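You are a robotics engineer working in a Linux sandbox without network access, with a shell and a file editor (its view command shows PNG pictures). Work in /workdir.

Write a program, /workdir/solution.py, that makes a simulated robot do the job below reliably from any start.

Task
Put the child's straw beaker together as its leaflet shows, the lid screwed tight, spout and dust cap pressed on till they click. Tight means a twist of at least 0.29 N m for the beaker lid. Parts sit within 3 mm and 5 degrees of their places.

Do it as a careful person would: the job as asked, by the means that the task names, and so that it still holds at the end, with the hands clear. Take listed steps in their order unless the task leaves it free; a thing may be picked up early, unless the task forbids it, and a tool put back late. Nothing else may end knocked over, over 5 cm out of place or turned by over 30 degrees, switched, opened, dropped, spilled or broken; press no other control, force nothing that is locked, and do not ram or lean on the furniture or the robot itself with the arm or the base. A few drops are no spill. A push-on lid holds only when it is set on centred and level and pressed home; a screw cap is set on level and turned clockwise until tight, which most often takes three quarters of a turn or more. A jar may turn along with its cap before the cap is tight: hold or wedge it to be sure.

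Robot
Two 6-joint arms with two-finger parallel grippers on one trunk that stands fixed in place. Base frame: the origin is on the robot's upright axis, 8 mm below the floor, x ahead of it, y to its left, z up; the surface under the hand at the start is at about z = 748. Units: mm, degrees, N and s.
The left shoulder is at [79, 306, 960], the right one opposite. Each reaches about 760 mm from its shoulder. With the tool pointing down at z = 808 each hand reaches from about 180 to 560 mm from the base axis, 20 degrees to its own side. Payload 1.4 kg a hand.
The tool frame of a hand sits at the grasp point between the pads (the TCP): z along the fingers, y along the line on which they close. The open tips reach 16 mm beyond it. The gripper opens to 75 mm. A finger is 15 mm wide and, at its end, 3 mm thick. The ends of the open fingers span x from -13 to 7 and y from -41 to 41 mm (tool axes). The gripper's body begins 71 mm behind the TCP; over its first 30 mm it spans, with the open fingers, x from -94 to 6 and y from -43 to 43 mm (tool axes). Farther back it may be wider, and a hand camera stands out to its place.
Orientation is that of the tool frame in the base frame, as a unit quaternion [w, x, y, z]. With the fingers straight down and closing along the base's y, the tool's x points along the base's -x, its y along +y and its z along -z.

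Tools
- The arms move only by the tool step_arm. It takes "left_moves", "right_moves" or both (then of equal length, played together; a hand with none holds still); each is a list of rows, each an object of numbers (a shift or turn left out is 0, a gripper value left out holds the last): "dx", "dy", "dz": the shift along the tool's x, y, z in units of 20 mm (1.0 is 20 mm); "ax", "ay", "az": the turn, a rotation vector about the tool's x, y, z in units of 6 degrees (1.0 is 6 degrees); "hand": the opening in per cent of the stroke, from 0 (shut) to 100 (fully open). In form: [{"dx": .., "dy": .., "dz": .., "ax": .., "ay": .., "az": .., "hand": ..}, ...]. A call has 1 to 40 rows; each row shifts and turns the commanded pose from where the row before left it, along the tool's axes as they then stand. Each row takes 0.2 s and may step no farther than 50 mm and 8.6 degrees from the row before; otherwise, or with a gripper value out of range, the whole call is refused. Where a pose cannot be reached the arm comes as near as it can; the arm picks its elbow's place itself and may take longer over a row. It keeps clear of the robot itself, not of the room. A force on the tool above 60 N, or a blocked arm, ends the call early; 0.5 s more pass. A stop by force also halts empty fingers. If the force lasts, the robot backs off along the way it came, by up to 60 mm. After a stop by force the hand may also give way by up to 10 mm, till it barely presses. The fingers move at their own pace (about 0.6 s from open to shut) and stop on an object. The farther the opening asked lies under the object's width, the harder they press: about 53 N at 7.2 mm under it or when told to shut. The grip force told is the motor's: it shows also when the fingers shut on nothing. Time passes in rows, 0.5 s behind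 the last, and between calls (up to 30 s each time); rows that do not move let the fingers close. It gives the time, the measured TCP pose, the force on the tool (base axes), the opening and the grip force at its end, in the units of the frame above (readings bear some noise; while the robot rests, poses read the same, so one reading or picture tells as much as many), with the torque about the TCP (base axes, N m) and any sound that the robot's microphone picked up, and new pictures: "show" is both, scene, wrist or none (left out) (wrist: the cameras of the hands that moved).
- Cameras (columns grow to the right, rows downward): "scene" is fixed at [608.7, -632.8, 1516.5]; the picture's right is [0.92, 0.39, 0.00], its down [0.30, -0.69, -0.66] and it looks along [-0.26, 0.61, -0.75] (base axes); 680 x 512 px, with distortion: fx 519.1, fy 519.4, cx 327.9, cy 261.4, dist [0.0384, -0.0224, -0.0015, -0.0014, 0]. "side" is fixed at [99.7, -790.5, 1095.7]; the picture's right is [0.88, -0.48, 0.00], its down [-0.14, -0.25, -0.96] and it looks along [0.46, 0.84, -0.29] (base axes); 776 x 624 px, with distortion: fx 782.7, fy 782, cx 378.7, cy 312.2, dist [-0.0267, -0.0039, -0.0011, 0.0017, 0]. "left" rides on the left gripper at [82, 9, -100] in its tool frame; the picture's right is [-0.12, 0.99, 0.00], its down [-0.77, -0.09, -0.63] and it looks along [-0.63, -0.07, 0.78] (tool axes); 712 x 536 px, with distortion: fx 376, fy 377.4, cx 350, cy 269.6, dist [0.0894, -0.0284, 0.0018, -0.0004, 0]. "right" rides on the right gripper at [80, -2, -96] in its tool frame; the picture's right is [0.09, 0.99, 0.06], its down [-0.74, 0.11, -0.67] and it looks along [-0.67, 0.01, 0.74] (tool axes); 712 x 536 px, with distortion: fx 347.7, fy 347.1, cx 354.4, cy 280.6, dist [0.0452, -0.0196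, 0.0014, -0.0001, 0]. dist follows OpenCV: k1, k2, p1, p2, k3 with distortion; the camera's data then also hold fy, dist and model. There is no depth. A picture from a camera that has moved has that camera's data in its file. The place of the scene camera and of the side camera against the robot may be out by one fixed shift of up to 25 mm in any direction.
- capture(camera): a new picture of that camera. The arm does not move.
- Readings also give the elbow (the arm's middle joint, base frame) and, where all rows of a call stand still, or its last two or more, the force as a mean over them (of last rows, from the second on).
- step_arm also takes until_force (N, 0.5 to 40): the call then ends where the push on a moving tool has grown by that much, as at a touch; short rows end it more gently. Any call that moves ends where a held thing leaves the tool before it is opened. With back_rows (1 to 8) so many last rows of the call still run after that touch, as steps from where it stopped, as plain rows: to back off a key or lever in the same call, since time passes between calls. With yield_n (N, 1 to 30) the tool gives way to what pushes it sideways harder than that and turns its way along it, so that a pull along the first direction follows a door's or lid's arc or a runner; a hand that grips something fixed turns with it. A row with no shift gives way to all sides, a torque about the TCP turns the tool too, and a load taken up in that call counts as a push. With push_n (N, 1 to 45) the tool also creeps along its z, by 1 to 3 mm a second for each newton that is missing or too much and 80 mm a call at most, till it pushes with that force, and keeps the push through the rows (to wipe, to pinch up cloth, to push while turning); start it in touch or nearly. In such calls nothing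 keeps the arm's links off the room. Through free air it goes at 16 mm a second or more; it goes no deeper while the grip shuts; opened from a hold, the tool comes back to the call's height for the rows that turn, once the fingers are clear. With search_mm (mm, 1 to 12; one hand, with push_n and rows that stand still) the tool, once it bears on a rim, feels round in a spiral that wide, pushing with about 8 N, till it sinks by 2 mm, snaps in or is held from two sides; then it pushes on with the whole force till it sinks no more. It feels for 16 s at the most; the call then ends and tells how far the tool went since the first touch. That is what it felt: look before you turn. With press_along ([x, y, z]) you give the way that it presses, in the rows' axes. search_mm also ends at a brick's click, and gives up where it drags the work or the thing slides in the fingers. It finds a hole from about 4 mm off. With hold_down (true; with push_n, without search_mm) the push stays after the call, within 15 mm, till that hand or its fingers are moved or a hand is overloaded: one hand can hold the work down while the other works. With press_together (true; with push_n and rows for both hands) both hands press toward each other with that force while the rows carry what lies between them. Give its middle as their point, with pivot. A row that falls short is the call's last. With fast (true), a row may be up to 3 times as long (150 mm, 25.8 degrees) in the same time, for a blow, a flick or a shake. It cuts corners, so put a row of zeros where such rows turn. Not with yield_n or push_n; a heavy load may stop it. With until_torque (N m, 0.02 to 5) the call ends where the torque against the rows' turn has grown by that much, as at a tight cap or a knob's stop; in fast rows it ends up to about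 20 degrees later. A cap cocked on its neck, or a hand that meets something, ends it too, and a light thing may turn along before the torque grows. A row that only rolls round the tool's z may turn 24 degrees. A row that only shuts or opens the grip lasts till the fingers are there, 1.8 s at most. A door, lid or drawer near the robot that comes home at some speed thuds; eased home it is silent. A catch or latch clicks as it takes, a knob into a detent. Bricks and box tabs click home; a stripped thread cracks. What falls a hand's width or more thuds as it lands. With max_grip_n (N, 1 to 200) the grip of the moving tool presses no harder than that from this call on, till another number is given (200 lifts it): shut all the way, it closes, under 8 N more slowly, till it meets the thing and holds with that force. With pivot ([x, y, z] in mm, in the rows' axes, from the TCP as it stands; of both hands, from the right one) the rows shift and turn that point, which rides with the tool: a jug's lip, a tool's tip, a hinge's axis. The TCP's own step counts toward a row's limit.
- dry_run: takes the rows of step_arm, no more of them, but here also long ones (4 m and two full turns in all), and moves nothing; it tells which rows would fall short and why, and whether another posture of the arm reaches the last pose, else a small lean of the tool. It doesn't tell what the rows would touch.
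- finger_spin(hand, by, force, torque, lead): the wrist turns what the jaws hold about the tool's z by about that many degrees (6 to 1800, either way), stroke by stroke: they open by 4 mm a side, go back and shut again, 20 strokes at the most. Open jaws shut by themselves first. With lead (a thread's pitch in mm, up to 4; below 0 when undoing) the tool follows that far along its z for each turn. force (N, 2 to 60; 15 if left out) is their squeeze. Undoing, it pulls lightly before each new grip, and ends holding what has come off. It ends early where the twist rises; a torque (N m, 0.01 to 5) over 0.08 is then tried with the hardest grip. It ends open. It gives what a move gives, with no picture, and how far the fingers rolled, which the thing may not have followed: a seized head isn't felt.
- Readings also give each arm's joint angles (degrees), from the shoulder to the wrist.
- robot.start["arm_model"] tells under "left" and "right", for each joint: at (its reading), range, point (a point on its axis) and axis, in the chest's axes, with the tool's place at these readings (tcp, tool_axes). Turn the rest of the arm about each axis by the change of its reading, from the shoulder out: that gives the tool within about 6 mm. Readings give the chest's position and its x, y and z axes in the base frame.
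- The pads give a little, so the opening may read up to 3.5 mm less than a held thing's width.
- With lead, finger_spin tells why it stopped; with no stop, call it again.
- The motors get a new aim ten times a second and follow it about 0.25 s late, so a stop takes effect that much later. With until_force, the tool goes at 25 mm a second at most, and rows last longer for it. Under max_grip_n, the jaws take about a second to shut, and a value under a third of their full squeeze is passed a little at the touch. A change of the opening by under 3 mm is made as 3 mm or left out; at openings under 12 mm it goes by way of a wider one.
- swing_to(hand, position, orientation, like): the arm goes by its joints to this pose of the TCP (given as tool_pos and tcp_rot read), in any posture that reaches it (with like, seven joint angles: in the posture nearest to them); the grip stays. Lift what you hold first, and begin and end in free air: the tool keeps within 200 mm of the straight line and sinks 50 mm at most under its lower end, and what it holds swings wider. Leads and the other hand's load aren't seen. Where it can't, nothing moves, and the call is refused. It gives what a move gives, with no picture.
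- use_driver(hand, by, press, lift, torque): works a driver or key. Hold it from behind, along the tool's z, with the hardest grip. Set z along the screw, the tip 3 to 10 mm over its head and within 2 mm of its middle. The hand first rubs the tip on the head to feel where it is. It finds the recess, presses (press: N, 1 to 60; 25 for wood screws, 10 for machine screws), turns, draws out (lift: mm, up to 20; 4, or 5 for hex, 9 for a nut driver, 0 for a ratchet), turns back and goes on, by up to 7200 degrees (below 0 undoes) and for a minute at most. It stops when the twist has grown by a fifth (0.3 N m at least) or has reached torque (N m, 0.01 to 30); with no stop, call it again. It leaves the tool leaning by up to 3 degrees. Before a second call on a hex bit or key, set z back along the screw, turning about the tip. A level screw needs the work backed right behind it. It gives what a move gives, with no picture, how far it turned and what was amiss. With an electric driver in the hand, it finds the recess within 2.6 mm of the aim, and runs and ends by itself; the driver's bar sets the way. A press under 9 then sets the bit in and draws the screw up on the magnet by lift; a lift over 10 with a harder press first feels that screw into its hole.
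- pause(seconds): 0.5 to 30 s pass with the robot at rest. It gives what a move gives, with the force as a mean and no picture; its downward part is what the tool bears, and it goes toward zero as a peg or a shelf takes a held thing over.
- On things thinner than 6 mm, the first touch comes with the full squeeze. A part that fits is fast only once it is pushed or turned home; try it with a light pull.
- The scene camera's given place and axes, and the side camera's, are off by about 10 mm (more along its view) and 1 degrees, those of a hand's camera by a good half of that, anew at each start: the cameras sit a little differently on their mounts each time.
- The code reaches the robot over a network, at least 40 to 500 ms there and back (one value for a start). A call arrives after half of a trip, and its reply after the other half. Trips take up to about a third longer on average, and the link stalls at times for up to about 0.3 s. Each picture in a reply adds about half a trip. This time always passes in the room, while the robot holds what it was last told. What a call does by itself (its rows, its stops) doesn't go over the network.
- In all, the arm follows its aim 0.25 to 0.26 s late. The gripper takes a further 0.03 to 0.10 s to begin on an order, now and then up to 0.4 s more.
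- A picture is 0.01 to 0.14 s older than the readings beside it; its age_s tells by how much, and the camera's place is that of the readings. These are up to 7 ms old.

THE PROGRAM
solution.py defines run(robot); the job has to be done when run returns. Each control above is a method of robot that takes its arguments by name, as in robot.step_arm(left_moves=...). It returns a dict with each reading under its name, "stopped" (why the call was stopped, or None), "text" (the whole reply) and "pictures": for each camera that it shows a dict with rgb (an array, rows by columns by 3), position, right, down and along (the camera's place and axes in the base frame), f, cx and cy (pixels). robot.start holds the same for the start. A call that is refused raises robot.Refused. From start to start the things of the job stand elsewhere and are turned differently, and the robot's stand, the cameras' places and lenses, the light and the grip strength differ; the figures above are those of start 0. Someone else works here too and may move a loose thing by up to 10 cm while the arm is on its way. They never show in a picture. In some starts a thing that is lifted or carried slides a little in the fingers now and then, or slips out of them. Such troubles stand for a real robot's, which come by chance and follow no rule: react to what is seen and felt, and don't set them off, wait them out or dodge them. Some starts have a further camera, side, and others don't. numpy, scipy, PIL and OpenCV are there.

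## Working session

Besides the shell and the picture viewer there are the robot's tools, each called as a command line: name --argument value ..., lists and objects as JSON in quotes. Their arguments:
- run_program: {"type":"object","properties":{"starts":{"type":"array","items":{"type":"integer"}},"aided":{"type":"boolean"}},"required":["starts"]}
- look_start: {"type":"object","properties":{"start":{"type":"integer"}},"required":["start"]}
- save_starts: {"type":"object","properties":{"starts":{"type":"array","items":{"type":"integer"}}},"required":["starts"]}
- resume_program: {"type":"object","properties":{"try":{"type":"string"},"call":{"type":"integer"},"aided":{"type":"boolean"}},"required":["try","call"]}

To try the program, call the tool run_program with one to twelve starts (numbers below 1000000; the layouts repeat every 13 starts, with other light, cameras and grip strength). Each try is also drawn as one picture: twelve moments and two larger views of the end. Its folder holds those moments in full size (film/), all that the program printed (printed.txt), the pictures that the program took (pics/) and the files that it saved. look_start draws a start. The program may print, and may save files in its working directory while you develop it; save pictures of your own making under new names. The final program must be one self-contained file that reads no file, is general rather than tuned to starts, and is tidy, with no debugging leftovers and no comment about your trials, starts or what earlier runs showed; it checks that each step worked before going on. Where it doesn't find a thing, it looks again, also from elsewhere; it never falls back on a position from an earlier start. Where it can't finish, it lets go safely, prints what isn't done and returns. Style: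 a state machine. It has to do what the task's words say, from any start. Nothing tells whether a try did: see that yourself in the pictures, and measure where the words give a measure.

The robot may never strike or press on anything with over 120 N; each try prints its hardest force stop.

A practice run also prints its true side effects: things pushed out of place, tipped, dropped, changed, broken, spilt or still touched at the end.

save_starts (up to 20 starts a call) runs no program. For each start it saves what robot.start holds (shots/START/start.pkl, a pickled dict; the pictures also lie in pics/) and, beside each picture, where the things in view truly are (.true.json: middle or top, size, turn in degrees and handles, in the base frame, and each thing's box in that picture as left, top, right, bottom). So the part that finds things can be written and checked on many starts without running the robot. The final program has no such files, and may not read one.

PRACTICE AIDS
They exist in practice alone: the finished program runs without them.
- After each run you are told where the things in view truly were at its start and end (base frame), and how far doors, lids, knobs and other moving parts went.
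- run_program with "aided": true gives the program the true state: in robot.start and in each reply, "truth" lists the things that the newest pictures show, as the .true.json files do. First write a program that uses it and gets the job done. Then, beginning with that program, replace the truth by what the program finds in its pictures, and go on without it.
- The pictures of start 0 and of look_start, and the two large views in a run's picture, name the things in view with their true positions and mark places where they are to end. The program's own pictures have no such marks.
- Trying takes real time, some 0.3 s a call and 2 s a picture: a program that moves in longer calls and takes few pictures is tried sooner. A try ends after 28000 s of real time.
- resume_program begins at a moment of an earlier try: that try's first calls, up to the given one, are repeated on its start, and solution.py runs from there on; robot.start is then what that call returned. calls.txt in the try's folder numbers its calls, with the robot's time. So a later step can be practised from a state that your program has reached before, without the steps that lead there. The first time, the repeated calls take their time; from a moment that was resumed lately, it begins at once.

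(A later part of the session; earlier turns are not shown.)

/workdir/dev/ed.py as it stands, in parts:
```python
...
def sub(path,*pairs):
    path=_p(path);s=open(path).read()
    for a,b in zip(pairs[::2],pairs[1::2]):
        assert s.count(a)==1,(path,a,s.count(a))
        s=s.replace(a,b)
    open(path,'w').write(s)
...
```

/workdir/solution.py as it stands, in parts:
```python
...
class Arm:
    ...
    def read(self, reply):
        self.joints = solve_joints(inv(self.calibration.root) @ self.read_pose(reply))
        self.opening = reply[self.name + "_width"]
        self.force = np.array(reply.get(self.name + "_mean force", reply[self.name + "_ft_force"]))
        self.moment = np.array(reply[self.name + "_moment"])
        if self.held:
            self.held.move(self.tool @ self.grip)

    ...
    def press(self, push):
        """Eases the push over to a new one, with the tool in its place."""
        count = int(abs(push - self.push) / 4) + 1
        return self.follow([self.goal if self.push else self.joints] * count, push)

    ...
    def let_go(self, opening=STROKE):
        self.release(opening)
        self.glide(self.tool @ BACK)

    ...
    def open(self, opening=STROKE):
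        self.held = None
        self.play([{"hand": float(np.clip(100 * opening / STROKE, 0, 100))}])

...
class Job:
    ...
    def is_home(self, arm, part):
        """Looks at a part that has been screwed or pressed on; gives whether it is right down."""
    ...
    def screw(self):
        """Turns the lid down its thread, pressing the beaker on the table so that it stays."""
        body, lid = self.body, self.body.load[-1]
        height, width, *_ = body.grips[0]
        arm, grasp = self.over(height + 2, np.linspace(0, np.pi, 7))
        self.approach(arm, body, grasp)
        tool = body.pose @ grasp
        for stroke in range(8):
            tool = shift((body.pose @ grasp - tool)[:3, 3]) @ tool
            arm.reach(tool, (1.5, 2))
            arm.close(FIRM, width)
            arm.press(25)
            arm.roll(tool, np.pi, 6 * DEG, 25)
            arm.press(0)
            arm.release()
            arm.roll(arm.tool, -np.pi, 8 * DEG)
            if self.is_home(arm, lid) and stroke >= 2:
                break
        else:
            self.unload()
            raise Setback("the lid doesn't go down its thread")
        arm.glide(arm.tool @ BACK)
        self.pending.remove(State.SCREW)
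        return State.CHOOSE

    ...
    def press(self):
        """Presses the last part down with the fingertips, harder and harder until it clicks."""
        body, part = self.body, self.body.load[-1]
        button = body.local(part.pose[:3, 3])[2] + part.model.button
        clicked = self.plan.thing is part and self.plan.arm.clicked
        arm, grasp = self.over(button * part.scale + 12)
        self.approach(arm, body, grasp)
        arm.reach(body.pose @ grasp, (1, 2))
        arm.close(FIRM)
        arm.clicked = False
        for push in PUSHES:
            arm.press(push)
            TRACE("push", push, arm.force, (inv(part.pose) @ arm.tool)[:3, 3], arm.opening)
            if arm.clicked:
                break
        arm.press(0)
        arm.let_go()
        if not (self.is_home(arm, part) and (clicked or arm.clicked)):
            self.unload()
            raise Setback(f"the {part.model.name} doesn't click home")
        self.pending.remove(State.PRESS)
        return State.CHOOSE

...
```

```bash
cd /workdir && cat src/f_planning.py dev/h.py dev/tr.sh dev/ed.py dev/lg.py dev/build.py
```

```text
# ------------------------------------------------------------------------------------------------
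# Planning
# ------------------------------------------------------------------------------------------------

LIFT = 25.0  # how far a thing is lifted at least, before it is carried
LINK_RADIUS = 45.0
TRUNK = grid(span(75, 15) + 90, span(390, 15), (840, 870, 900))


def joint_margin(joints):
    return np.minimum(joints - JOINT_LOW, JOINT_HIGH - joints).min(-1)


def strain(joints):
    """A cost that grows toward the ends of the joints' range, and is infinite beyond them."""
    margin = joint_margin(joints) / DEG
    return np.where(margin > 1, 2 * np.maximum(10 - margin, 0), np.inf)


def link_beads(frames):
    return beads([frames[1, :3, 3] + 100 * frames[1, :3, 2], *frames[2:5, :3, 3]], 30.0)[0]


def cheapest(costs, surcharge, limit=150):
    """The least of costs[i] + surcharge(i), and its i. Surcharges are reckoned only as needed."""
    best = np.inf, None
    for i in np.argsort(costs)[:limit]:
        if costs[i] >= best[0]:
            break
        cost = costs[i] + surcharge(i)
        if cost < best[0]:
            best = cost, i
    return best


def crowding(room, least, ample):
    """A cost for having less than ample room, which is infinite under the least."""
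    return np.inf if room < least else 40 * max(0.0, (ample - room) / (ample - least)) ** 2


def slant(tool):
    """A cost for a tool that doesn't point straight down."""
    return (tilt(tool @ DOWN) / DEG) ** 2 / 120


def grasps(thing):
    """The tool's poses, in a thing's frame, that take it by a round place; and widths and costs."""
    rank, azimuth, pitch, short = grid(range(len(thing.grips)), np.arange(0, 360, 10) * DEG,
                                       span(150, 10) * DEG, (0, 0.4, 0.7)).T
    height, width, x, lean, depth = np.array(thing.grips)[rank.astype(int)].T
    tools = (shift(np.c_[x, 0 * x, height]) @ turn(Y, lean) @ turn(Z, azimuth) @ turn(Y, pitch)
             @ DOWN @ shift(np.outer(depth * (1 - short), Z) - FINGERTIP))
    return tools, width, 25 * (rank > 0) + 40 * short


@dataclass
class Move:
    """A way to move a thing: the tool's pose in its frame, the fingers' openings, where it goes."""

    cost: float
    arm: Arm
    thing: Thing
    grasp: np.ndarray
    width: float
    opening: float = STROKE
    place: np.ndarray = None
    lift: float = 0.0


class Planner:
    """Finds postures and ways for one arm that keep clear of the things and of the other arm.

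    The other arm is taken to stand at partner_joints, if they are given.
    """

    def __init__(self, world, arm, ignore=(), partner_joints=None):
        self.world, self.arm, self.calibration = world, arm, arm.calibration
        ignore = [t for thing in [*ignore, arm.held] if thing for t in [thing] + thing.load]
        self.things = np.vstack([place(thing.pose, thing.cloud) for thing in world.things
                                 if thing not in ignore])
        partner = world.partner(arm)
        frames = partner.calibration.frames(
            partner.joints if partner_joints is None else partner_joints)
        links = link_beads(frames)[:, None] + LINK_RADIUS * unit(grid(*[(-1, 0, 1)] * 3))
        self.partner = Thing(hand_model(round(partner.opening)), pose=frames[6])
        self.robot = np.vstack([TRUNK, links.reshape(-1, 3), place(frames[6], self.partner.cloud)])
        self.tree = cKDTree(np.r_[self.things, self.robot])

    @staticmethod
    def hand_gap(tool, opening, points):
        """How near points come to the hand; its bulky parts count as nearer than they are."""
        points = place(inv(tool), points)
        points = points[(np.abs(points + 120 * Z) < [200, 160, 240]).all(1)]
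        gaps = [block.gap(points).min(initial=100) for block in hand_model(round(opening)).shapes]
        return min(min(gaps[:4]), min(gaps[4:]) - 5)

    def height_over_ground(self, points):
        return (points[:, 2] - self.world.ground(points)).min()

    def load_room(self, thing, pose):
        points = place(pose @ inv(thing.pose), thing.points[::7])
        return min(self.tree.query(points, distance_upper_bound=50)[0].min(),
                   self.height_over_ground(points))

    def room(self, joints, opening, loaded=False):
        """The least distance between the arm and anything else, in this posture."""
        frames = self.calibration.frames(joints)
        tool, blocks = frames[6], hand_model(round(opening)).shapes
        rooms = [self.hand_gap(tool, opening, self.things),
                 self.hand_gap(tool, opening, self.robot) - 45,
                 self.tree.query(link_beads(frames))[0].min() - LINK_RADIUS - 20]
        rooms += [self.height_over_ground(place(tool, block.corners)) + allowance
                  for block, allowance in zip(blocks, (3, 3, 0, 0, -5, -5, -5))]
        if loaded and self.arm.held:
            rooms.append(self.load_room(self.arm.held, tool @ self.arm.grip))
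        return min(rooms)

    def is_free(self, start, end, wanted):
        """Whether the way between two postures has room, or near its ends as much as they have."""
        count = int(np.abs(end - start).sum() / (3 * DEG)) + 2
        rooms = [self.room(joints, self.arm.opening, True) for joints in (start, end)]
        for i in sorted(range(1, count), key=lambda i: -(i & -i)):
            needed = min(wanted, rooms[0] + 1.5 * (i - 2), rooms[1] + 1.5 * (count - i - 2))
            if self.room(start + (end - start) * i / count, self.arm.opening, True) < needed:
                return False
        return True

    def route(self, goal):
        """Postures through which the arm can travel to the goal."""
        start = self.arm.joints
        lifts = [DEG * np.array([0, -lift, bend, 0, 0, 0])
                 for lift in (0, 8, 16, 30, 45) for bend in (0, lift, -lift / 2)][2:]
        lifts = sorted(itertools.product(lifts, lifts), key=lambda pair: np.abs(pair).sum())
        ways = [[start + first, goal + last] for first, last in lifts]
        ways += [[way[0], self.arm.home, way[1]] for way in ways]
        is_free = cache(lambda *leg: self.is_free(np.array(leg[0]), np.array(leg[1]), leg[2]))
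        for wanted, way in itertools.product((22, 10, 2), ways):
            stops = [start, *np.clip(way, JOINT_LOW, JOINT_HIGH), goal]
            stops = list(dict.fromkeys(map(tuple, stops)))
            if all(is_free(*leg, wanted) for leg in zip(stops, stops[1:])):
                return np.array(stops[1:])
        raise Setback(f"there is no free way for the {self.arm.name} arm")

    def lookout(self, points, subjects, across):
        """A posture from which the camera sees points on some things, across a line of sight."""
        options = grid(np.arange(0, 360, 15) * DEG, np.arange(10, 80, 12) * DEG,
                       (220, 260, 300, 350, 420), np.arange(0, 360, 30) * DEG, span(22, 22) * DEG)
        azimuth, rise, away, roll, pan = options.T
        cameras = (shift(points.mean(0)) @ turn(Z, azimuth) @ turn(Y, np.pi / 2 + rise)
                   @ shift(-away[:, None] * Z) @ turn(Z, roll) @ turn(X, -15 * DEG) @ turn(Y, pan))
        tools = cameras @ inv(self.calibration.mount)
        joints = self.calibration.joints(tools)
        costs = (strain(joints) + np.abs(rise / DEG - 20) / 2 + away / 8 + 10 * np.abs(pan)
                 + 2 * np.abs(joints - self.arm.joints).sum(1))
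        costs += 50 * np.cos(azimuth - np.arctan2(across[1], across[0])) ** 2
        hand, able = hand_model(round(STROKE)), np.isfinite(costs)
        corners = place(tools[able], np.vstack([block.corners for block in hand.shapes[2:]]))
        cramped = (cKDTree(self.robot).query(corners, distance_upper_bound=70)[0] < 70).any(1)
        costs[able] += np.where(cramped, np.inf, 0)
        blockers = [thing for thing in self.world.things if thing not in subjects] + [self.partner]

        def surcharge(i):
            hidden = [thing.hides(cameras[i, :3, 3], points)
                      for thing in blockers + [Thing(hand, pose=tools[i])]]
            return 60 * np.any(hidden, 0).mean() + crowding(self.room(joints[i], STROKE), 15, 35)

        _, best = cheapest(costs, surcharge, 1000)
        if best is None:
            raise Setback(f"the {self.arm.name} hand finds no place to look from")
        return joints[best]

    def way_aside(self):
        """The shift, mostly none, that takes the held thing from under what is over it."""
        points = self.arm.held.points[::3]
        tree = cKDTree(self.things[self.things[:, 2] > points[:, 2].min() + 8])

        def merit(aside):
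            way = beads([0 * Z, aside, aside + 60 * Z], 4.0)[0]
            gaps = tree.query(points + way[:, None], distance_upper_bound=5)[0].min(1)
            return -np.square(5 - gaps.clip(0, 5)).sum() - norm(aside) / 2

        return max([0 * Z, *(20 * circle(12) + 4 * Z)], key=merit)

    def way_up(self):
        """The shift that lifts the held thing clear of what is round it, as far as the arm can."""
        lifts = np.arange(LIFT, 150, 15)
        postures = self.calibration.joints(shift(np.outer(lifts, Z)) @ self.arm.tool)
        rooms = [min(self.room(joints, self.arm.opening, True), 18) for joints in postures]
        return Z * lifts[np.argmax(rooms - lifts / 20 - 100 * (joint_margin(postures) < 0))]

    def reach_costs(self, tools, lift):
        """What it costs the arm to take these poses, to back off from them and to lift."""
        corners = np.vstack([block.corners for block in hand_model(20).shapes])
        lowest = (tools[..., 2, :3] @ corners.T).min(-1) + tools[..., 2, 3]
        margin = joint_margin(solve_joints(inv(self.calibration.base) @ tools))
        able = (lowest > self.world.table.height) & (margin > -8 * DEG)
        costs, tools = np.full(able.shape, np.inf), tools[able]
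        if able.any():
            joints = self.calibration.joints(np.stack([tools, tools @ BACK, shift(lift * Z) @ tools]))
            costs[able] = slant(tools) + strain(joints).max(0) + np.abs(joints[0, :, 4:]).sum(1)
        return costs

    def placement(self, grasp, opening, places, lift):
        """Of some places for a thing that is held by this grasp, the best one's cost and number."""
        tools = places @ grasp

        def surcharge(i):
            return crowding(self.room(self.calibration.joints(tools[i]), opening), 1.5, 10)

        return cheapest(self.reach_costs(tools, lift), surcharge, 20)

    def move(self, thing, places, lift):
        """The best way to put a thing at one of the places, picking it up first if need be."""
        arm = self.arm
        if arm.held is thing:
            opening = min(arm.opening + 14, STROKE)
            cost, i = self.placement(inv(arm.grip), opening, places, lift)
            if i is None:
                return None
            return Move(cost, arm, thing, inv(arm.grip), arm.opening, opening, places[i], lift)
        local, widths, costs = grasps(thing)
        tools, points, moves = thing.pose @ local, thing.points, {}
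        costs = costs + self.reach_costs(tools, 25) + 40 * np.abs(tools[:, 2, 1])
        able, ends = np.isfinite(costs), np.zeros(len(costs))
        ends[able] = self.reach_costs(places @ local[able, None], lift).min(1)

        def crowding_at(i, opening):
            way = tools[i] @ shift(np.outer((0, 15, 40), -Z))
            return crowding(min(min(self.room(joints, opening), self.hand_gap(tool, opening, points))
                                for tool, joints in zip(way, self.calibration.joints(way))), 1.5, 10)

        def surcharge(i):
            openings = np.unique(np.minimum(widths[i] + [10, 18, 26], STROKE))[::-1]
            cost, j = cheapest(np.arange(len(openings)), lambda j: crowding_at(i, openings[j]))
            end, k = (np.inf, None) if j is None else self.placement(
                local[i], min(widths[i] + 14, STROKE), places, lift)
            if k is not None:
                moves[i] = arm, thing, local[i], widths[i], openings[j], places[k], lift
            return cost + end - ends[i]

        cost, i = cheapest(costs + ends, surcharge, 600)
        return None if i is None else Move(cost, *moves[i])




# ---- development harness ----
import pickle, os, json, sys, time as _t
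np.set_printoptions(precision=1, suppress=True, linewidth=170)
CFG = json.load(open('/workdir/dev/cfg.json'))
class Proxy:
    def __init__(s, robot): s.r = robot; s.start = robot.start; s.Refused = robot.Refused; s.n = 0; s.t = 0; s.log = open('log.pkl', 'wb'); s.keep('start', {}, robot.start)
    def keep(s, k, kw, r):
        q = dict(r); q['pictures'] = {c: {a: b for a, b in p.items() if a != 'rgb'} for c, p in (r.get('pictures') or {}).items()}
        pickle.dump((s.n, k, kw, q), s.log); s.log.flush(); s.last = r
    def __getattr__(s, k):
        if k.startswith('__'): raise AttributeError(k)
        def f(**kw):
            s.n += 1; r = getattr(s.r, k)(**kw); s.t = r.get('time', s.t); s.keep(k, kw, r)
            x = {a: b for a, b in r.items() if not a.startswith(('left_', 'right_', 'chest', 'left joints', 'right joints')) and a not in ('time', 'text', 'pictures', 'truth', 'taken') and b is not None}
            x.pop('stopped', 0)
            if x: print('   !', s.n, str(x)[:260])
            return r
        return f
def _draw(v, things, others, k=2):
    im = cv2.resize(v.rgb[..., ::-1], None, fx=k, fy=k, interpolation=cv2.INTER_CUBIC); U = []
    for th in things:
        for u in (v.project(v.edges(th, others)[0]) + .5) * k - .5: cv2.circle(im, (int(u[0] * 16), int(u[1] * 16)), 16, (255, 0, 255), -1, cv2.LINE_AA, 4); U.append(u)
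    if U:
        lo = np.maximum(np.min(U, 0) - 40 * k, 0).astype(int); hi = (np.max(U, 0) + 40 * k).astype(int); im = im[lo[1]:hi[1], lo[0]:hi[0]]
    return im
NT = [0]
def TRACE(kind, *a):
    if kind == 'found': return print('    found', a[0].model.name, round(a[1], 2), None if a[2] is None else (a[2][:3, 3], round(tilt(a[2]) / DEG)))
    if kind in ('track', 'compare'):
        th, views, merit = a[:3]; NT[0] += 1; w = JOB.world
        for i, v in enumerate(views):
            cv2.imwrite(f't{PX.n:03d}_{kind[0]}{th.model.name.split()[-1][:3]}{i}.jpg', _draw(v, [th] + th.load + ([w.body] + w.body.load) * (kind == 'compare'), w.things))
        if not CFG.get('quiet') or np.min(merit) < .6: print(f'     {PX.n} {kind} {th.model.name}', ' '.join(f'{m:.2f}' for m in np.ravel(merit)), offset(th.pose, a[3]) / leeway(1, 1) if kind == 'track' else '')
    else: print(f'    {PX.n} {kind}', *[x / leeway(1, 1) if np.shape(x) == (6,) else round(x, 2) if isinstance(x, float) else x for x in a])
class Pk(pickle.Pickler):
    def persistent_id(s, o):
        if isinstance(o, Proxy): return 'PX'
        if isinstance(o, (Model, type)):
            for k, v in globals().items():
                if v is o: return k
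class Un(pickle.Unpickler):
    def persistent_load(s, k): return globals()[k]
def tru(*names):
    r = PX.capture(camera='scene'); T = {t['name']: t for t in r.get('truth', [])}
    return '; '.join(f"{k.split()[-1]} {t['centre']} {t['yaw']} {t['tilt']}" + ''.join(f' {a}={b}' for a, b in t.items() if a not in ('name', 'centre', 'yaw', 'tilt', 'size', 'box', 'foot_top_z')) for n in names for k, t in T.items() if k.endswith(n))
def begin(robot):
    global PX, JOB
    PX = Proxy(robot)
    if CFG.get('from'):
        JOB, name, PX.n = Un(open(CFG['from'], 'rb')).load()
        for t in JOB.world.parts: t.__dict__.setdefault('clicked', False)
        PX.n = CFG.get('n', PX.n); return State[CFG.get('state', name)]
    JOB = Job(PX); return State.SURVEY
def note(state):
    with open(f'ck{PX.n:03d}_{state.name}.pk', 'wb') as f: Pk(f).dump((JOB, state.name, PX.n))
    p = JOB.plan
    print(f'== {PX.n} t={PX.t:.0f} cpu={_t.process_time():.0f} {state.name}', *((p.thing.model.name, p.arm.name, f'cost {p.cost:.0f} pitch {tilt(p.grasp @ DOWN) / DEG:.0f} open {p.opening:.0f}', (p.arm.calibration.joints(p.thing.pose @ p.grasp) / DEG).round()) if state is State.PICK else ()))
def run(robot):
    state = begin(robot)
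    if CFG.get('exp'): return exec(open(CFG['exp']).read(), globals())
    loop(state)
def loop(state):
    for i in range(CFG.get('states', 999)):
        note(state)
        if state is State.END: break
        if len(JOB.body.load) >= CFG.get('load', 99): break
        try: state = getattr(JOB, state.name.lower())()
        except (Setback, PX.Refused) as e:
            say(f'SETBACK {PX.n} {state.name} ({len(JOB.body.load)}): {e}'[:200]); state = JOB.after_setback(state, e)
            if sum(JOB.setbacks.values()) > CFG.get('setbacks', 99): break
    else: note(state)
    say('END', PX.n, f'cpu={_t.process_time():.0f}', JOB.undone()[:1])
import builtins
def print(*a, **k):
    with open('trace.txt', 'a') as f: builtins.print(*a, file=f)
def say(*a): print(*a); builtins.print(*a)
#!/bin/bash
# tr.sh run from to : compact trace
f=$(ls -d /workdir/runs/$1*|head -1)/trace.txt
awk -v a=${2:-0} -v b=${3:-99999} '{for(i=1;i<=2;i++) if($i ~ /^[0-9]+$/){n=$i;break}} n>=a && n<=b' $f | grep -Ev "${4:-track.* 0\.[6-9][0-9] \[|compare.* 0\.[6-9][0-9] 0\.[6-9][0-9]| miss |CHOOSE$}" | sed -E 's/ +/ /g; s/\[ /[/g; s/t=[0-9]+ cpu=[0-9]+ //; s/relative/rel/; s/array//; s/beaker //' | cut -c1-170 | awk '/^==|^SETB/{printf "\n"} {printf "%s;", $0} END{print ""}'
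import glob
def _p(p): return glob.glob(f'/workdir/src/{p}_*.py')[0] if len(p)==1 else p
def sub(path,*pairs):
    path=_p(path);s=open(path).read()
    for a,b in zip(pairs[::2],pairs[1::2]):
        assert s.count(a)==1,(path,a,s.count(a))
        s=s.replace(a,b)
    open(path,'w').write(s)
def cut(path,a,b,new):
    path=_p(path);s=open(path).read();i=s.index(a);j=s.index(b,i+1) if b else len(s)
    open(path,'w').write(s[:i]+new+s[j:])
from t import *
def log(d):
    d=glob.glob(f'/workdir/runs/{d}*')[0];f=open(d+'/log.pkl','rb');L={}
    while True:
        try: n,k,kw,r=pickle.load(f)
        except EOFError: break
        L[n]=(k,kw,r)
    return L
def pose(r,n): return shift(r[n+'_tool_pos'])@turn(Rotation.from_quat(np.roll(r[n+'_tcp_rot'],-1)).as_rotvec())
def joints(r,n): return solve_joints(inv(shift([60,300*SIDES[n],960]))@pose(r,n))
class Un(pickle.Unpickler):
    def persistent_load(s,k): return None if k=='PX' else getattr(sol,k)
def ck(d,n):
    return Un(open(sorted(glob.glob(f'/workdir/runs/{d}*/ck{n:03d}_*'),key=os.path.getmtime)[-1],'rb')).load()[0]
def cmds(L):
    C={n:pose(L[min(L)][2],n) for n in SIDES};O={}
    for i,(k,kw,r) in L.items():
        for n in SIDES:
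            for row in kw.get(n+'_moves',[]):
                v=np.array([row.get(x,0) for x in ROW_KEYS])*ROW_UNITS;C[n]=C[n]@shift(v[:3])@turn(v[3:])
        O[i]=dict(C)
    return O
import json
def picture(d,L,n):
    """the picture dict (with rgb) of capture call n"""
    k,kw,r=L[n];c=kw['camera'];p=dict(r['pictures'][c]);d=glob.glob(f'/workdir/runs/{d}*')[0]
    caps=[i for i in L if L[i][0]=='capture'];F=sorted(glob.glob(d+'/pics/*.png'),key=lambda f:int(os.path.basename(f).split('_')[0]))
    f=F[len(F)-len(caps)+caps.index(n)];assert f.endswith(c+'.png');p['rgb']=cv2.imread(f)[...,::-1].copy();p['file']=f;return p
def view(j,d,L,n):
    class R:
        def capture(s,camera): return {'pictures':{camera:picture(d,L,n)}}
    for a in j.arms:
        m=max([i for i in L if i<n and (a.name+'_moves' in L[i][1] or L[i][0]=='start')]);a.read(L[m][2])
    j.world.robot=R();return j.world.view(L[n][1]['camera'])
def tru(L,n,name):
    return [(t['centre'],t['yaw'],t['tilt']) for t in L[n][2].get('truth',[]) if t['name'].endswith(name)]
class Replay:
    """plays the logged replies from call n+1 on"""
    class Refused(Exception): pass
    def __init__(s,j,d,n):
        s.d,s.L,s.n=d,log(d),n;j.world.robot=s
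        for a in j.arms: a.robot=s
    def step_arm(s,**kw):
        s.n+=1;k,kw2,r=s.L[s.n];assert k=='step_arm',(s.n,k);return r
    def capture(s,camera):
        s.n+=1;assert s.L[s.n][1].get('camera')==camera,(s.n,camera);return {'pictures':{camera:picture(s.d,s.L,s.n)}}
def seek(j,R,n):
    """arms as they were before call n"""
    R.n=n-1
    for a in j.arms:
        m=max([i for i in R.L if i<n and (a.name+'_moves' in R.L[i][1] or R.L[i][0]=='start')]);a.read(R.L[m][2])
def rels(j): return ' '.join(f"{p.model.name.split()[-1][:3]}{(offset(inv(p.seat_on(j.body))@p.pose,np.eye(4)))[:3].round(1)}" for p in j.body.load)
import glob,sys
s=''.join(open(f).read() for f in sorted(glob.glob('/workdir/src/*.py')))
open('/workdir/dev/sol.py','w').write(s)
if len(sys.argv)>1:
    open('/workdir/solution.py','w').write(s+''.join(open(f).read() for f in sys.argv[1:] if f!='final'))
```

```bash
cd /workdir && cat src/b_shapes.py
```

```text
# ------------------------------------------------------------------------------------------------
# Shapes. edges(eye) gives points on a shape's edges, the edges' directions and the way out of the
# material; meets(points, rays) tells which lines of sight meet it before and behind the points.
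# ------------------------------------------------------------------------------------------------


class Lathe:
    """A solid of revolution. Its profile of (radius, height) runs with the material on its left."""

    def __init__(self, profile, creases=(), at=(0, 0)):
        self.profile = np.array(profile, float)
        self.at = np.r_[at, 0.0]
        self.steps = np.diff(self.profile, axis=0)
        self.normals = unit(self.steps[:, ::-1] * [1, -1])
        counts = (12 + 1.6 * self.profile[1:-1, 0]).astype(int)
        self.corner = np.repeat(np.arange(1, len(self.steps)), counts)
        self.spokes = np.vstack([circle(n) for n in counts])
        self.convex = (dot(self.normals[:-1], self.steps[1:]) < 0)[self.corner - 1]
        self.crease = np.isin(self.corner, creases)
        walls, segment = beads(self.profile, 3.0)
        outward = self.steps[segment, 1] > 2.5
        self.walls, self.wall = np.tile(walls[outward], (2, 1)), np.tile(segment[outward], 2)

    @staticmethod
    def spun(spokes, section):
        return spokes * section[..., :1] + Z * section[..., 1:]

    def edges(self, eye):
        eye = eye - self.at
        rims = self.spun(self.spokes, self.profile[self.corner])
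        before = self.spun(self.spokes, self.normals[self.corner - 1])
        after = self.spun(self.spokes, self.normals[self.corner])
        facing = (dot(eye - rims, before) > 0).astype(int) + (dot(eye - rims, after) > 0)
        shown = (self.convex & (facing == 1)) | (self.crease & (facing == 2))
        normal = self.normals[self.wall]
        cosine = dot(normal, self.walls - [0, eye[2]]) / (normal[:, 0] * norm(eye[:2]) + 1e-9)
        side = np.repeat([1, -1], len(cosine) // 2)
        angle = np.arctan2(eye[1], eye[0]) + side * np.arccos(np.clip(cosine, -1, 1))
        spokes = np.c_[np.cos(angle), np.sin(angle), 0 * angle]
        keep = np.r_[shown, np.abs(cosine) < 0.98]
        points = np.r_[rims, self.spun(spokes, self.walls)] + self.at
        along = np.r_[np.cross(Z, self.spokes), self.spun(spokes, self.steps[self.wall])]
        out = np.r_[unit(before + after), self.spun(spokes, normal)]
        return points[keep], along[keep], out[keep]

    def meets(self, points, rays):
        points = points - self.at
        radius, height = self.profile[:-1].T
        rise = np.where(self.steps[:, 1] == 0, 1e-2, self.steps[:, 1])
        slope = self.steps[:, 0] / rise
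        start, growth = radius + slope * (points[:, 2:] - height), slope * rays[:, 2:]
        a = dot(rays[:, :2], rays[:, :2])[:, None] - growth ** 2
        b = dot(points[:, :2], rays[:, :2])[:, None] - start * growth
        c = dot(points[:, :2], points[:, :2])[:, None] - start ** 2
        root = np.sqrt(np.maximum(b * b - a * c, 0))
        way = np.stack([root - b, -root - b]) / (a + 1e-12)
        share = (points[:, 2:] + way * rays[:, 2:] - height) / rise
        hit = (root > 0) & (share >= 0) & (share <= 1)
        return (hit & (way > 0)).any((0, 2)), (hit & (way < 0)).any((0, 2))

    def surface(self):
        section = np.r_[self.profile[1:-1], beads(self.profile, 4.0)[0]]
        return np.vstack([self.spun(circle(int(4 + 1.8 * s[0])), s) for s in section]) + self.at


class Tube:
    """A round bar bent along a polyline."""

    def __init__(self, line, radius):
        self.centres, segment = beads(line, 3.0)
        self.along = unit(np.diff(line, axis=0))[segment]
        self.radius = radius

    def edges(self, eye):
        across = np.cross(self.along, unit(eye - self.centres))
        keep = np.tile(norm(across, axis=1) > 0.4, 2)
        out = unit(np.r_[across, -across])
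        points = np.tile(self.centres, (2, 1)) + self.radius * out
        return points[keep], np.tile(self.along, (2, 1))[keep], out[keep]

    def meets(self, points, rays):
        to_centre = self.centres - points[:, None]
        way = dot(to_centre, rays[:, None])
        hit = dot(to_centre, to_centre) - way ** 2 < self.radius ** 2
        return (hit & (way > 0)).any(1), (hit & (way < 0)).any(1)

    def surface(self):
        sideways = np.cross(self.along, Y)
        return np.vstack([self.centres + self.radius * (c * sideways + s * Y)
                          for c, s, _ in circle(6)])


class Sheet:
    """A flat rectangle, given by its middle and its two half sides."""

    def __init__(self, middle, first, second):
        self.middle, self.halves = np.array(middle, float), np.array([first, second], float)
        corners = np.array([(1, 1), (-1, 1), (-1, -1), (1, -1), (1, 1)]) @ self.halves + middle
        self.points, segment = beads(corners, 6.0)
        self.along = np.diff(corners, axis=0)[segment]
        self.normal = unit(np.cross(first, second))

    def edges(self, eye):
        return self.points, self.along, unit(np.cross(self.along, self.normal))

    def meets(self, points, rays):
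        way = (self.middle - points) @ self.normal / (rays @ self.normal + 1e-12)
        spot = (points + way[:, None] * rays - self.middle) @ np.linalg.pinv(self.halves)
        return (np.abs(spot) < 1).all(1) & (way > 4), np.zeros(len(points), bool)

    def surface(self):
        ticks = [np.linspace(-1, 1, int(length / 4)) for length in norm(self.halves, axis=1)]
        return grid(*ticks) @ self.halves + self.middle


class Block:
    """A convex solid, given by its corners."""

    def __init__(self, corners, clear=False):
        self.corners, self.clear = np.array(corners, float), clear
        self.faces = np.unique(ConvexHull(self.corners).equations.round(4), axis=0).T

    def gap(self, points):
        """How far points lie outside it, at least."""
        return (points @ self.faces[:3] + self.faces[3]).max(-1)

    @staticmethod
    def edges(eye):
        return np.zeros((3, 0, 3))

    def meets(self, points, rays):
        rate = rays @ self.faces[:3]
        way = (1.5 - points @ self.faces[:3] - self.faces[3]) / (rate + 1e-12)
        hit = np.where(rate < 0, way, 0).max(1) < np.where(rate > 0, way, np.inf).min(1)
        return hit & (not self.clear), np.zeros(len(points), bool)

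    def surface(self):
        chords = itertools.combinations(self.corners, 2)
        return np.vstack([self.corners] + [beads(chord, 20.0)[0] for chord in chords])


class FingerOutline:
    """The outline that the fingers show to the hand's own camera, in the tool's frame."""

    LINE = np.array([(-55, 3.5, -34), (-25, 0.5, -7), (-3.2, -0.2, 15.9), (5.8, 0.5, 15.9),
                     (5.9, 2.8, 15.9), (5.9, 7.6, -11.2), (6, 19.4, -40)])

    def __init__(self, opening):
        points, segment = beads(self.LINE, 1.5)
        along = np.diff(self.LINE, axis=0)[segment]
        out = np.array([-Y, -Y, -Y, Z, Y, Y])[segment]
        self.outline = [np.r_[v, v * [1, -1, 1]] for v in (points + Y * opening / 2, along, out)]

    def edges(self, eye):
        return self.outline

    @staticmethod
    def meets(points, rays):
        return np.zeros((2, len(points)), bool)

    def surface(self):
        return self.outline[0]


class Grip(NamedTuple):
    """A round place where fingers can close on a thing."""

    height: float
    width: float
    x: float = 0.0
    lean: float = 0.0   # of its axis, from z toward x
    depth: float = 8.0  # how far the fingertips reach past it


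@dataclass(eq=False)
class Model:
    """A kind of thing at its nominal size, with its foot at the origin and its axis along z."""

    name: str
    colour: str
    shapes: list
    seat: float = 0.0   # height of its foot over the beaker's, once it is fitted
    entry: float = 0.0  # the same where it first meets the parts below it
    proud: float = 0.0  # how far over its seat it rests until it is made fast
    drop: float = 0.0   # how far over its seat it is let go, so that the fingers stay clear
    grips: tuple = ()   # the first is preferred
    hosts: tuple = ()   # the parts that it goes into or over
    squeeze: float = 30.0
    play: float = 0.9   # how far off its axis it may come in
    button: float = 0.0  # height at which the fingertips press it home, if it is a push fit
    rests: tuple = ()   # degrees of tilt at which it can lie
    clear: bool = False  # whether its own edges show through it

    @cached_property
    def cloud(self):
        """Points all over its surface."""
        return np.vstack([shape.surface() for shape in self.shapes])

    @cached_property
    def ball(self):
        """The middle and the radius of a ball that holds it."""
        middle = (self.cloud.min(0) + self.cloud.max(0)) / 2
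        return middle, norm(self.cloud - middle, axis=1).max()


HANDLE = np.array([(31, 0, 54.1), (47.5, 0, 52.6), (54.7, 0, 42), (54.7, 0, 16.2), (47, 0, 2.5)])

BODY = Model("beaker body", "yellow", [
    Lathe([(0, 0), (25.8, 0), (29, 2.7), (29, 74.5), (28.5, 75.3), (24.6, 75.3), (24.6, 97.7),
           (23.9, 98.4), (21.3, 98.4), (21.3, 3), (0, 3)], creases=[8])],
    grips=(Grip(91, 49), Grip(62, 58)), rests=(0, 90))
RING = Model("handle ring", "green", [
    Lathe([(28, 50.4), (30.8, 50.4), (30.8, 57.7), (25.4, 57.7), (25.4, 50.4), (28, 50.4)]),
    Tube(HANDLE, 4.3), Tube(HANDLE * [-1, 1, 1], 4.3)],
    seat=24.9, entry=48.0, drop=3, hosts=(BODY,), play=1.2, rests=(0, 60, 180),
    grips=(Grip(54, 61.6), *[Grip(height, 8.6, side * x, side * lean, depth=13)
                             for height, x, lean in ((30, 54.7, 0), (53, 43, 95 * DEG))
                             for side in (1, -1)]))
STRAINER = Model("fruit strainer", "white", [
    Lathe([(12, 0), (17.6, 0), (20.4, 3.9), (20.4, 49.8), (24.1, 49.8), (24.1, 51.5), (17.6, 51.5),
           (17.6, 3), (7, 3), (7, 0), (12, 0)], creases=[6])],
    seat=48.8, entry=98.4, drop=11, hosts=(BODY,), play=1.5, rests=(0, 86, 180),
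    grips=(Grip(51, 48.2),))
SEAL = Model("sealing ring", "blue", [
    Lathe([(14, 0), (15.5, 0), (17, 2), (17, 6.3), (24.2, 6.3), (24.2, 9.3), (23.4, 9.9),
           (13.3, 9.9), (13.3, 0), (14, 0)], creases=[7])],
    seat=94.0, entry=100.3, drop=3, hosts=(STRAINER,), rests=(0, 180),
    grips=(Grip(8.1, 48.4, depth=2.3),), squeeze=10)
LID = Model("lid", "green", [
    Lathe([(15, 21), (25.3, 21), (25.3, 0), (29.2, 0), (29.8, 22.7), (29, 23.8), (18.2, 23.8),
           (18.2, 29.8), (14.7, 29.8), (14.7, 23.8), (8.1, 23.8), (8.1, 31.1), (4.4, 31.1),
           (4.4, 21), (15, 21)], creases=[8, 12])],
    seat=83.0, entry=103.9, proud=5.3, drop=6, hosts=(BODY, SEAL), rests=(0, 90, 180),
    grips=(Grip(13, 59.6),))
STRAW = Model("straw", "white", [
    Lathe([(0, 0), (2.2, 0), (4, 3.6), (4, 104.3), (7.5, 104.3), (7.5, 113.4), (5.9, 115.4),
           (2.7, 115.4), (2.7, 110), (0, 110)], creases=[7])],
    seat=9.8, entry=114.1, drop=7, hosts=(LID,), rests=(0, 88), grips=(Grip(110, 15),))
SPOUT = Model("spout", "red", [
    Lathe([(0, 19), (8.4, 19), (8.4, 0), (11.9, 0), (11.9, 19.5), (5.2, 26.6), (5.2, 38.8),
           (3.4, 41.7), (0, 41.7)], creases=[2, 4])],
    seat=106.8, entry=125.2, proud=1.6, drop=9, hosts=(LID,), button=26.6, rests=(0, 90, 109),
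    grips=(Grip(14, 23.8), Grip(34, 10.4)))
CAP = Model("dust cap", "pale blue", [
    Lathe([(21, 0), (22, 0), (22, 4.3), (19.5, 4.3), (19.5, 0), (21, 0)]),
    Lathe([(22, 4.3), (22, 45), (18.6, 49.2), (0, 49.2)], creases=[1])],
    seat=106.8, entry=112.8, proud=2, drop=2, hosts=(LID,), button=49.2, play=0.6,
    rests=(0, 90, 180), grips=(Grip(33, 44),), squeeze=15, clear=True)
LEAFLET_ORDER = (BODY, RING, STRAINER, SEAL, LID, STRAW, SPOUT, CAP)

BOARD_HALF, BOARD_TOP = 129.9, 8.0
BOARD_FACE = Sheet(Z * BOARD_TOP, X * BOARD_HALF, Y * BOARD_HALF)
PLAIN_BOARD = Model("board", "light", [BOARD_FACE])
STRAW_BOARD = Model("straw board", "any", [
    BOARD_FACE,
    Lathe([(0, 8), (7.3, 8), (7.3, 14.9), (6, 16.4), (0, 16.4)], at=(-60, -60)),
    Lathe([(0, 8), (10.8, 8), (10.8, 48.3), (4.4, 48.3), (4.4, 10), (0, 10)], [3], (60, 60))])
DRYING_BOARD = Model("drying board", "any", [
    BOARD_FACE,
    Lathe([(0, 8), (28.4, 8), (28.4, 15), (14, 15), (14, 58.9), (28.4, 58.9), (28.4, 61.8),
           (23.4, 61.8), (23.4, 66.6), (22.2, 68.5), (0, 68.5)], at=(0, 60)),
    Lathe([(23, 8), (25.6, 8), (25.6, 18.3), (21.4, 18.3), (21.4, 8), (23, 8)], [3], (-60, -60)),
    Lathe([(19, 8), (21.4, 8), (21.4, 22), (18, 22), (18, 8), (19, 8)], [3], (60, -60))])
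LEAFLET = Model("leaflet", "light", [Sheet((0, -29, 133), (210, 0, 0), (0, 67, 132))])


@cache
def hand_model(opening):
    """The fingers at an opening, the gripper's body, the wrist and the camera."""
    tip = [(x, y, 16) for x in (-3, 6) for y in (0, 3)]
    waist = [(-30, 1, -11), (-30, 6, -11), (6, 1, -11), (6, 8.5, -11)]
    heel = [(x, y, -57) for x in (-85, 6) for y in (3, 26)]
    fingers = [Block((np.array(corners) + Y * opening / 2) * [1, side, 1])
               for corners in (tip + waist, waist + heel) for side in (1, -1)]
    half = max(46, opening / 2 + 26)
    return Model("hand", "any", fingers + [
        Block(grid((-94, 8), (-half, half), (-101, -56))),
        Block(grid((-100, 12), (-56, 56), (-270, -125)), clear=True),
        Block(grid((0, 102), (-27, 27), (-122, -80)), clear=True)])


class Table:
    """What all things share: the height of the table top and the scale of their sizes."""

    def __init__(self, height):
        self.height, self.scale = self.expected = np.array([height, 1.0])

    def expect(self, problem):
        problem.add(self.expected - [self.height, self.scale], {self: np.eye(2)}, [12, 0.05])

    def nudge(self, step):
        self.height, self.scale = step + [self.height, self.scale]


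class Thing:
    """A model at a pose, which is None while it isn't known.

    A fit holds it to the pose expected, or to its seat on its carrier, within spread. What it
    carries (load) moves with it.
    """

    def __init__(self, model, table=None, pose=None):
        self.model, self.table = model, table
        self.pose = self.expected = pose
        self.spread = leeway(10, 10)
        self.carrier, self.load = None, []
        self.clicked = False

    @property
    def scale(self):
        return self.table.scale if self.table else 1.0

    @property
    def cloud(self):
        """Points all over its surface, in its own frame."""
        return self.model.cloud * self.scale

    @property
    def radius(self):
        return self.model.ball[1] * self.scale

    @property
    def middle(self):
        return self.pose[:3, 3] + self.pose[:3, :3] @ self.model.ball[0] * self.scale

    @property
    def points(self):
        """Points all over it and its load, in the base frame."""
        return np.vstack([place(thing.pose, thing.cloud) for thing in [self] + self.load])

    @property
    def grips(self):
        """Its round places for the fingers. A beaker with its lid on is taken by the lid."""
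        model, rise = (LID, LID.seat) if LID in [t.model for t in self.load] else (self.model, 0)
        return [Grip(*self.scale * np.array([height + rise, width, x]), *rest)
                for height, width, x, *rest in model.grips]

    def seat_on(self, beaker, above=0.0):
        return beaker.pose @ shift((self.model.seat * self.scale + above) * Z)

    def move(self, pose):
        for thing in self.load:
            thing.pose = pose @ inv(self.pose) @ thing.pose
        self.pose = pose

    def assume(self, pose, spread):
        self.move(pose)
        self.expected, self.spread = pose, spread

    def expect(self, problem):
        expected = coaxial(self.pose, self.seat_on(self.carrier)) if self.carrier else self.expected
        problem.add(offset(expected, self.pose), {self: np.eye(6)}, self.spread)
        if self.table and not self.model.rests:
            above = self.pose[2:3, 3] - self.table.height
            problem.add(-above, {self: np.eye(1, 6, 2), self.table: -np.eye(1, 2)}, 0.1)

    def nudge(self, step):
        self.move(nudged(self.pose, step))

    def local(self, points):
        return (points - self.pose[:3, 3]) @ self.pose[:3, :3] / self.scale

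    def hides(self, eye, points):
        rays, to_middle = unit(points - eye), self.middle - eye
        way = rays @ to_middle
        near = (way > 0) & (to_middle @ to_middle - way ** 2 < self.radius ** 2)
        if near.any():
            points, rays = self.local(points[near]), -rays[near] @ self.pose[:3, :3]
            near[near] = np.any([shape.meets(points, rays)[0] for shape in self.model.shapes], 0)
        return near

    def edges(self, eye):
        """Its visible edge points, their normals across the sight, and which are its outline."""
        eye = self.local(eye)
        points, along, out = map(np.vstack, zip(*[s.edges(eye) for s in self.model.shapes]))
        rays = unit(eye - points)
        hidden, backed = np.any([s.meets(points + 0.3 * out, rays) for s in self.model.shapes], 0)
        hidden &= not self.model.clear
        normals = unit(np.cross(along, rays))
        normals *= np.where(dot(normals, out) < 0, -1, 1)[:, None]
        return (place(self.pose, points[~hidden] * self.scale),
                normals[~hidden] @ self.pose[:3, :3].T, ~backed[~hidden])
```

```bash
cd /workdir && cat > /tmp/e.py <<'EOF'
import sys; sys.path.insert(0,'/workdir/dev')
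from ed import *
sub('g','''        clicked = self.plan.thing is part and self.plan.arm.clicked
''','',
'''        arm.press(0)
        arm.let_go()
        if not (self.is_home(arm, part) and (clicked or arm.clicked)):''','''        arm.press(0)
        part.clicked |= arm.clicked
        arm.let_go()
        if not (self.is_home(arm, part) and part.clicked):''')
EOF
python3 /tmp/e.py; echo '{"setbacks":3}' > dev/cfg.json; python3 dev/build.py dev/h.py; python3 -c "import ast;ast.parse(open('solution.py').read())"; nproc; ls runs | tail -5
```

```text
2
025_start0
025_start3
025_start4
025_start7
026_start3
```

run_program --starts '[6,8,9]'

```text
start 6: the program ran to its end; ended at 1335 s after 534 calls; force stops 0; side effects: straw cup hood is still touched; picture: runs/027_start6/film.png
truly, at the start (base frame, mm): straw beaker body middle [497.0, -83.0, 784.0], turned -50.0 degrees; handle ring middle [392.0, 235.0, 768.0], turned -15.0 degrees; fruit strainer middle [423.0, 300.0, 769.0], turned 25.0 degrees; sealing ring middle [412.0, 143.0, 756.0], turned 128.0 degrees; straw middle [491.0, -385.0, 801.0], turned 165.0 degrees; beaker lid middle [466.0, -285.0, 759.0], turned -108.0 degrees; spout middle [531.0, -350.0, 755.0], turned 165.0 degrees; dust cap middle [352.0, -369.0, 768.0], turned 134.0 degrees; drying board middle [486.0, 184.0, 769.0], turned -106.0 degrees; straw board middle [450.0, -334.0, 759.0], turned -95.0 degrees
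truly, at the end (base frame, mm): straw beaker body middle [357.0, -18.0, 784.0], turned -33.0 degrees; handle ring middle [357.0, -18.0, 790.0], turned -136.0 degrees; straw middle [357.0, -18.0, 804.0], turned -128.0 degrees; beaker lid middle [357.0, -18.0, 835.0], turned 140.0 degrees; spout middle [357.0, -18.0, 863.0], turned -132.0 degrees; dust cap middle [353.0, -369.0, 794.0], turned 134.0 degrees; straw board middle [450.0, -334.0, 759.0], turned -95.0 degrees; drying board middle [486.0, 184.0, 769.0], turned -106.0 degrees; beaker leaflet middle [745.0, -171.0, 868.0], turned -102.0 degrees
SETBACK 143 CHECK (1): the fruit strainer doesn't sit in its place
SETBACK 211 PICK (3): the lid isn't seen where it should be
SETBACK 357 TIGHTEN (4): the beaker body isn't seen in the fingers
SETBACK 534 PICK (6): the dust cap isn't seen in the fingers
END 534 cpu=280 ["the dust cap isn't fitted"]

start 8: the program ran to its end; ended at 1682 s after 640 calls; force stops 0; side effects: straw cup straw is still touched; picture: runs/027_start8/film.png
truly, at the start (base frame, mm): straw beaker body middle [533.0, 87.0, 794.0], turned -176.0 degrees; handle ring middle [530.0, 361.0, 779.0], turned -63.0 degrees; fruit strainer middle [573.0, -272.0, 780.0], turned 45.0 degrees; sealing ring middle [362.0, 240.0, 768.0], turned 39.0 degrees; straw middle [614.0, -236.0, 810.0], turned -80.0 degrees; beaker lid middle [595.0, -60.0, 771.0], turned 102.0 degrees; spout middle [393.0, -283.0, 760.0], turned -177.0 degrees; dust cap middle [325.0, 396.0, 779.0], turned -174.0 degrees; straw board middle [542.0, -182.0, 771.0], turned -68.0 degrees; drying board middle [418.0, 295.0, 780.0], turned -91.0 degrees
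truly, at the end (base frame, mm): straw beaker body middle [380.0, 36.0, 794.0], turned -137.0 degrees; handle ring middle [380.0, 37.0, 800.0], turned 13.0 degrees; straw middle [386.0, 35.0, 910.0], turned -66.0 degrees; beaker lid middle [380.0, 36.0, 842.0], turned -98.0 degrees; spout middle [393.0, -283.0, 760.0], turned -177.0 degrees; dust cap middle [325.0, 396.0, 779.0], turned -174.0 degrees; straw board middle [542.0, -182.0, 771.0], turned -68.0 degrees; drying board middle [418.0, 295.0, 780.0], turned -91.0 degrees; beaker leaflet middle [755.0, 172.0, 881.0], turned -86.0 degrees
SETBACK 244 SCREW (4): the beaker body isn't seen where it should be
SETBACK 404 PUT_DOWN (4): the straw isn't seen where it should be
SETBACK 567 SET_ON (4): the beaker isn't seen where it should be
SETBACK 640 SET_ON (4): the beaker isn't seen where it should be
END 640 cpu=300 ["the straw isn't fitted"]

start 9: the program ran to its end; ended at 1243 s after 519 calls; force stops 0; side effects: straw cup spout is still touched; picture: runs/027_start9/film.png
truly, at the start (base frame, mm): straw beaker body middle [430.0, 206.0, 788.0], turned -175.0 degrees; handle ring middle [477.0, 503.0, 770.0], turned 8.0 degrees; fruit strainer middle [501.0, -161.0, 771.0], turned 136.0 degrees; sealing ring middle [299.0, 380.0, 758.0], turned -100.0 degrees; straw middle [518.0, -103.0, 805.0], turned -140.0 degrees; beaker lid middle [576.0, -7.0, 761.0], turned -134.0 degrees; spout middle [432.0, -257.0, 749.0], turned 132.0 degrees; dust cap middle [294.0, 552.0, 770.0], turned -104.0 degrees; drying board middle [353.0, 451.0, 772.0], turned -82.0 degrees; straw board middle [444.0, -39.0, 761.0], turned -76.0 degrees
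truly, at the end (base frame, mm): straw beaker body middle [312.0, 114.0, 788.0], turned 161.0 degrees; handle ring middle [313.0, 115.0, 794.0], turned -48.0 degrees; straw middle [312.0, 115.0, 809.0], turned -106.0 degrees; beaker lid middle [312.0, 114.0, 841.0], turned 84.0 degrees; spout middle [311.0, 112.0, 884.0], turned -108.0 degrees; dust cap middle [294.0, 552.0, 770.0], turned -104.0 degrees; straw board middle [444.0, -39.0, 761.0], turned -76.0 degrees; drying board middle [353.0, 451.0, 772.0], turned -82.0 degrees; beaker leaflet middle [695.0, 261.0, 869.0], turned -83.0 degrees
SETBACK 363 SET_ON (5): the beaker isn't seen where it should be
SETBACK 416 SET_ON (5): the beaker isn't seen where it should be
SETBACK 470 SET_ON (5): the beaker isn't seen where it should be
SETBACK 519 SET_ON (5): the beaker isn't seen where it should be
END 519 cpu=269 ["the spout isn't fitted"]
```

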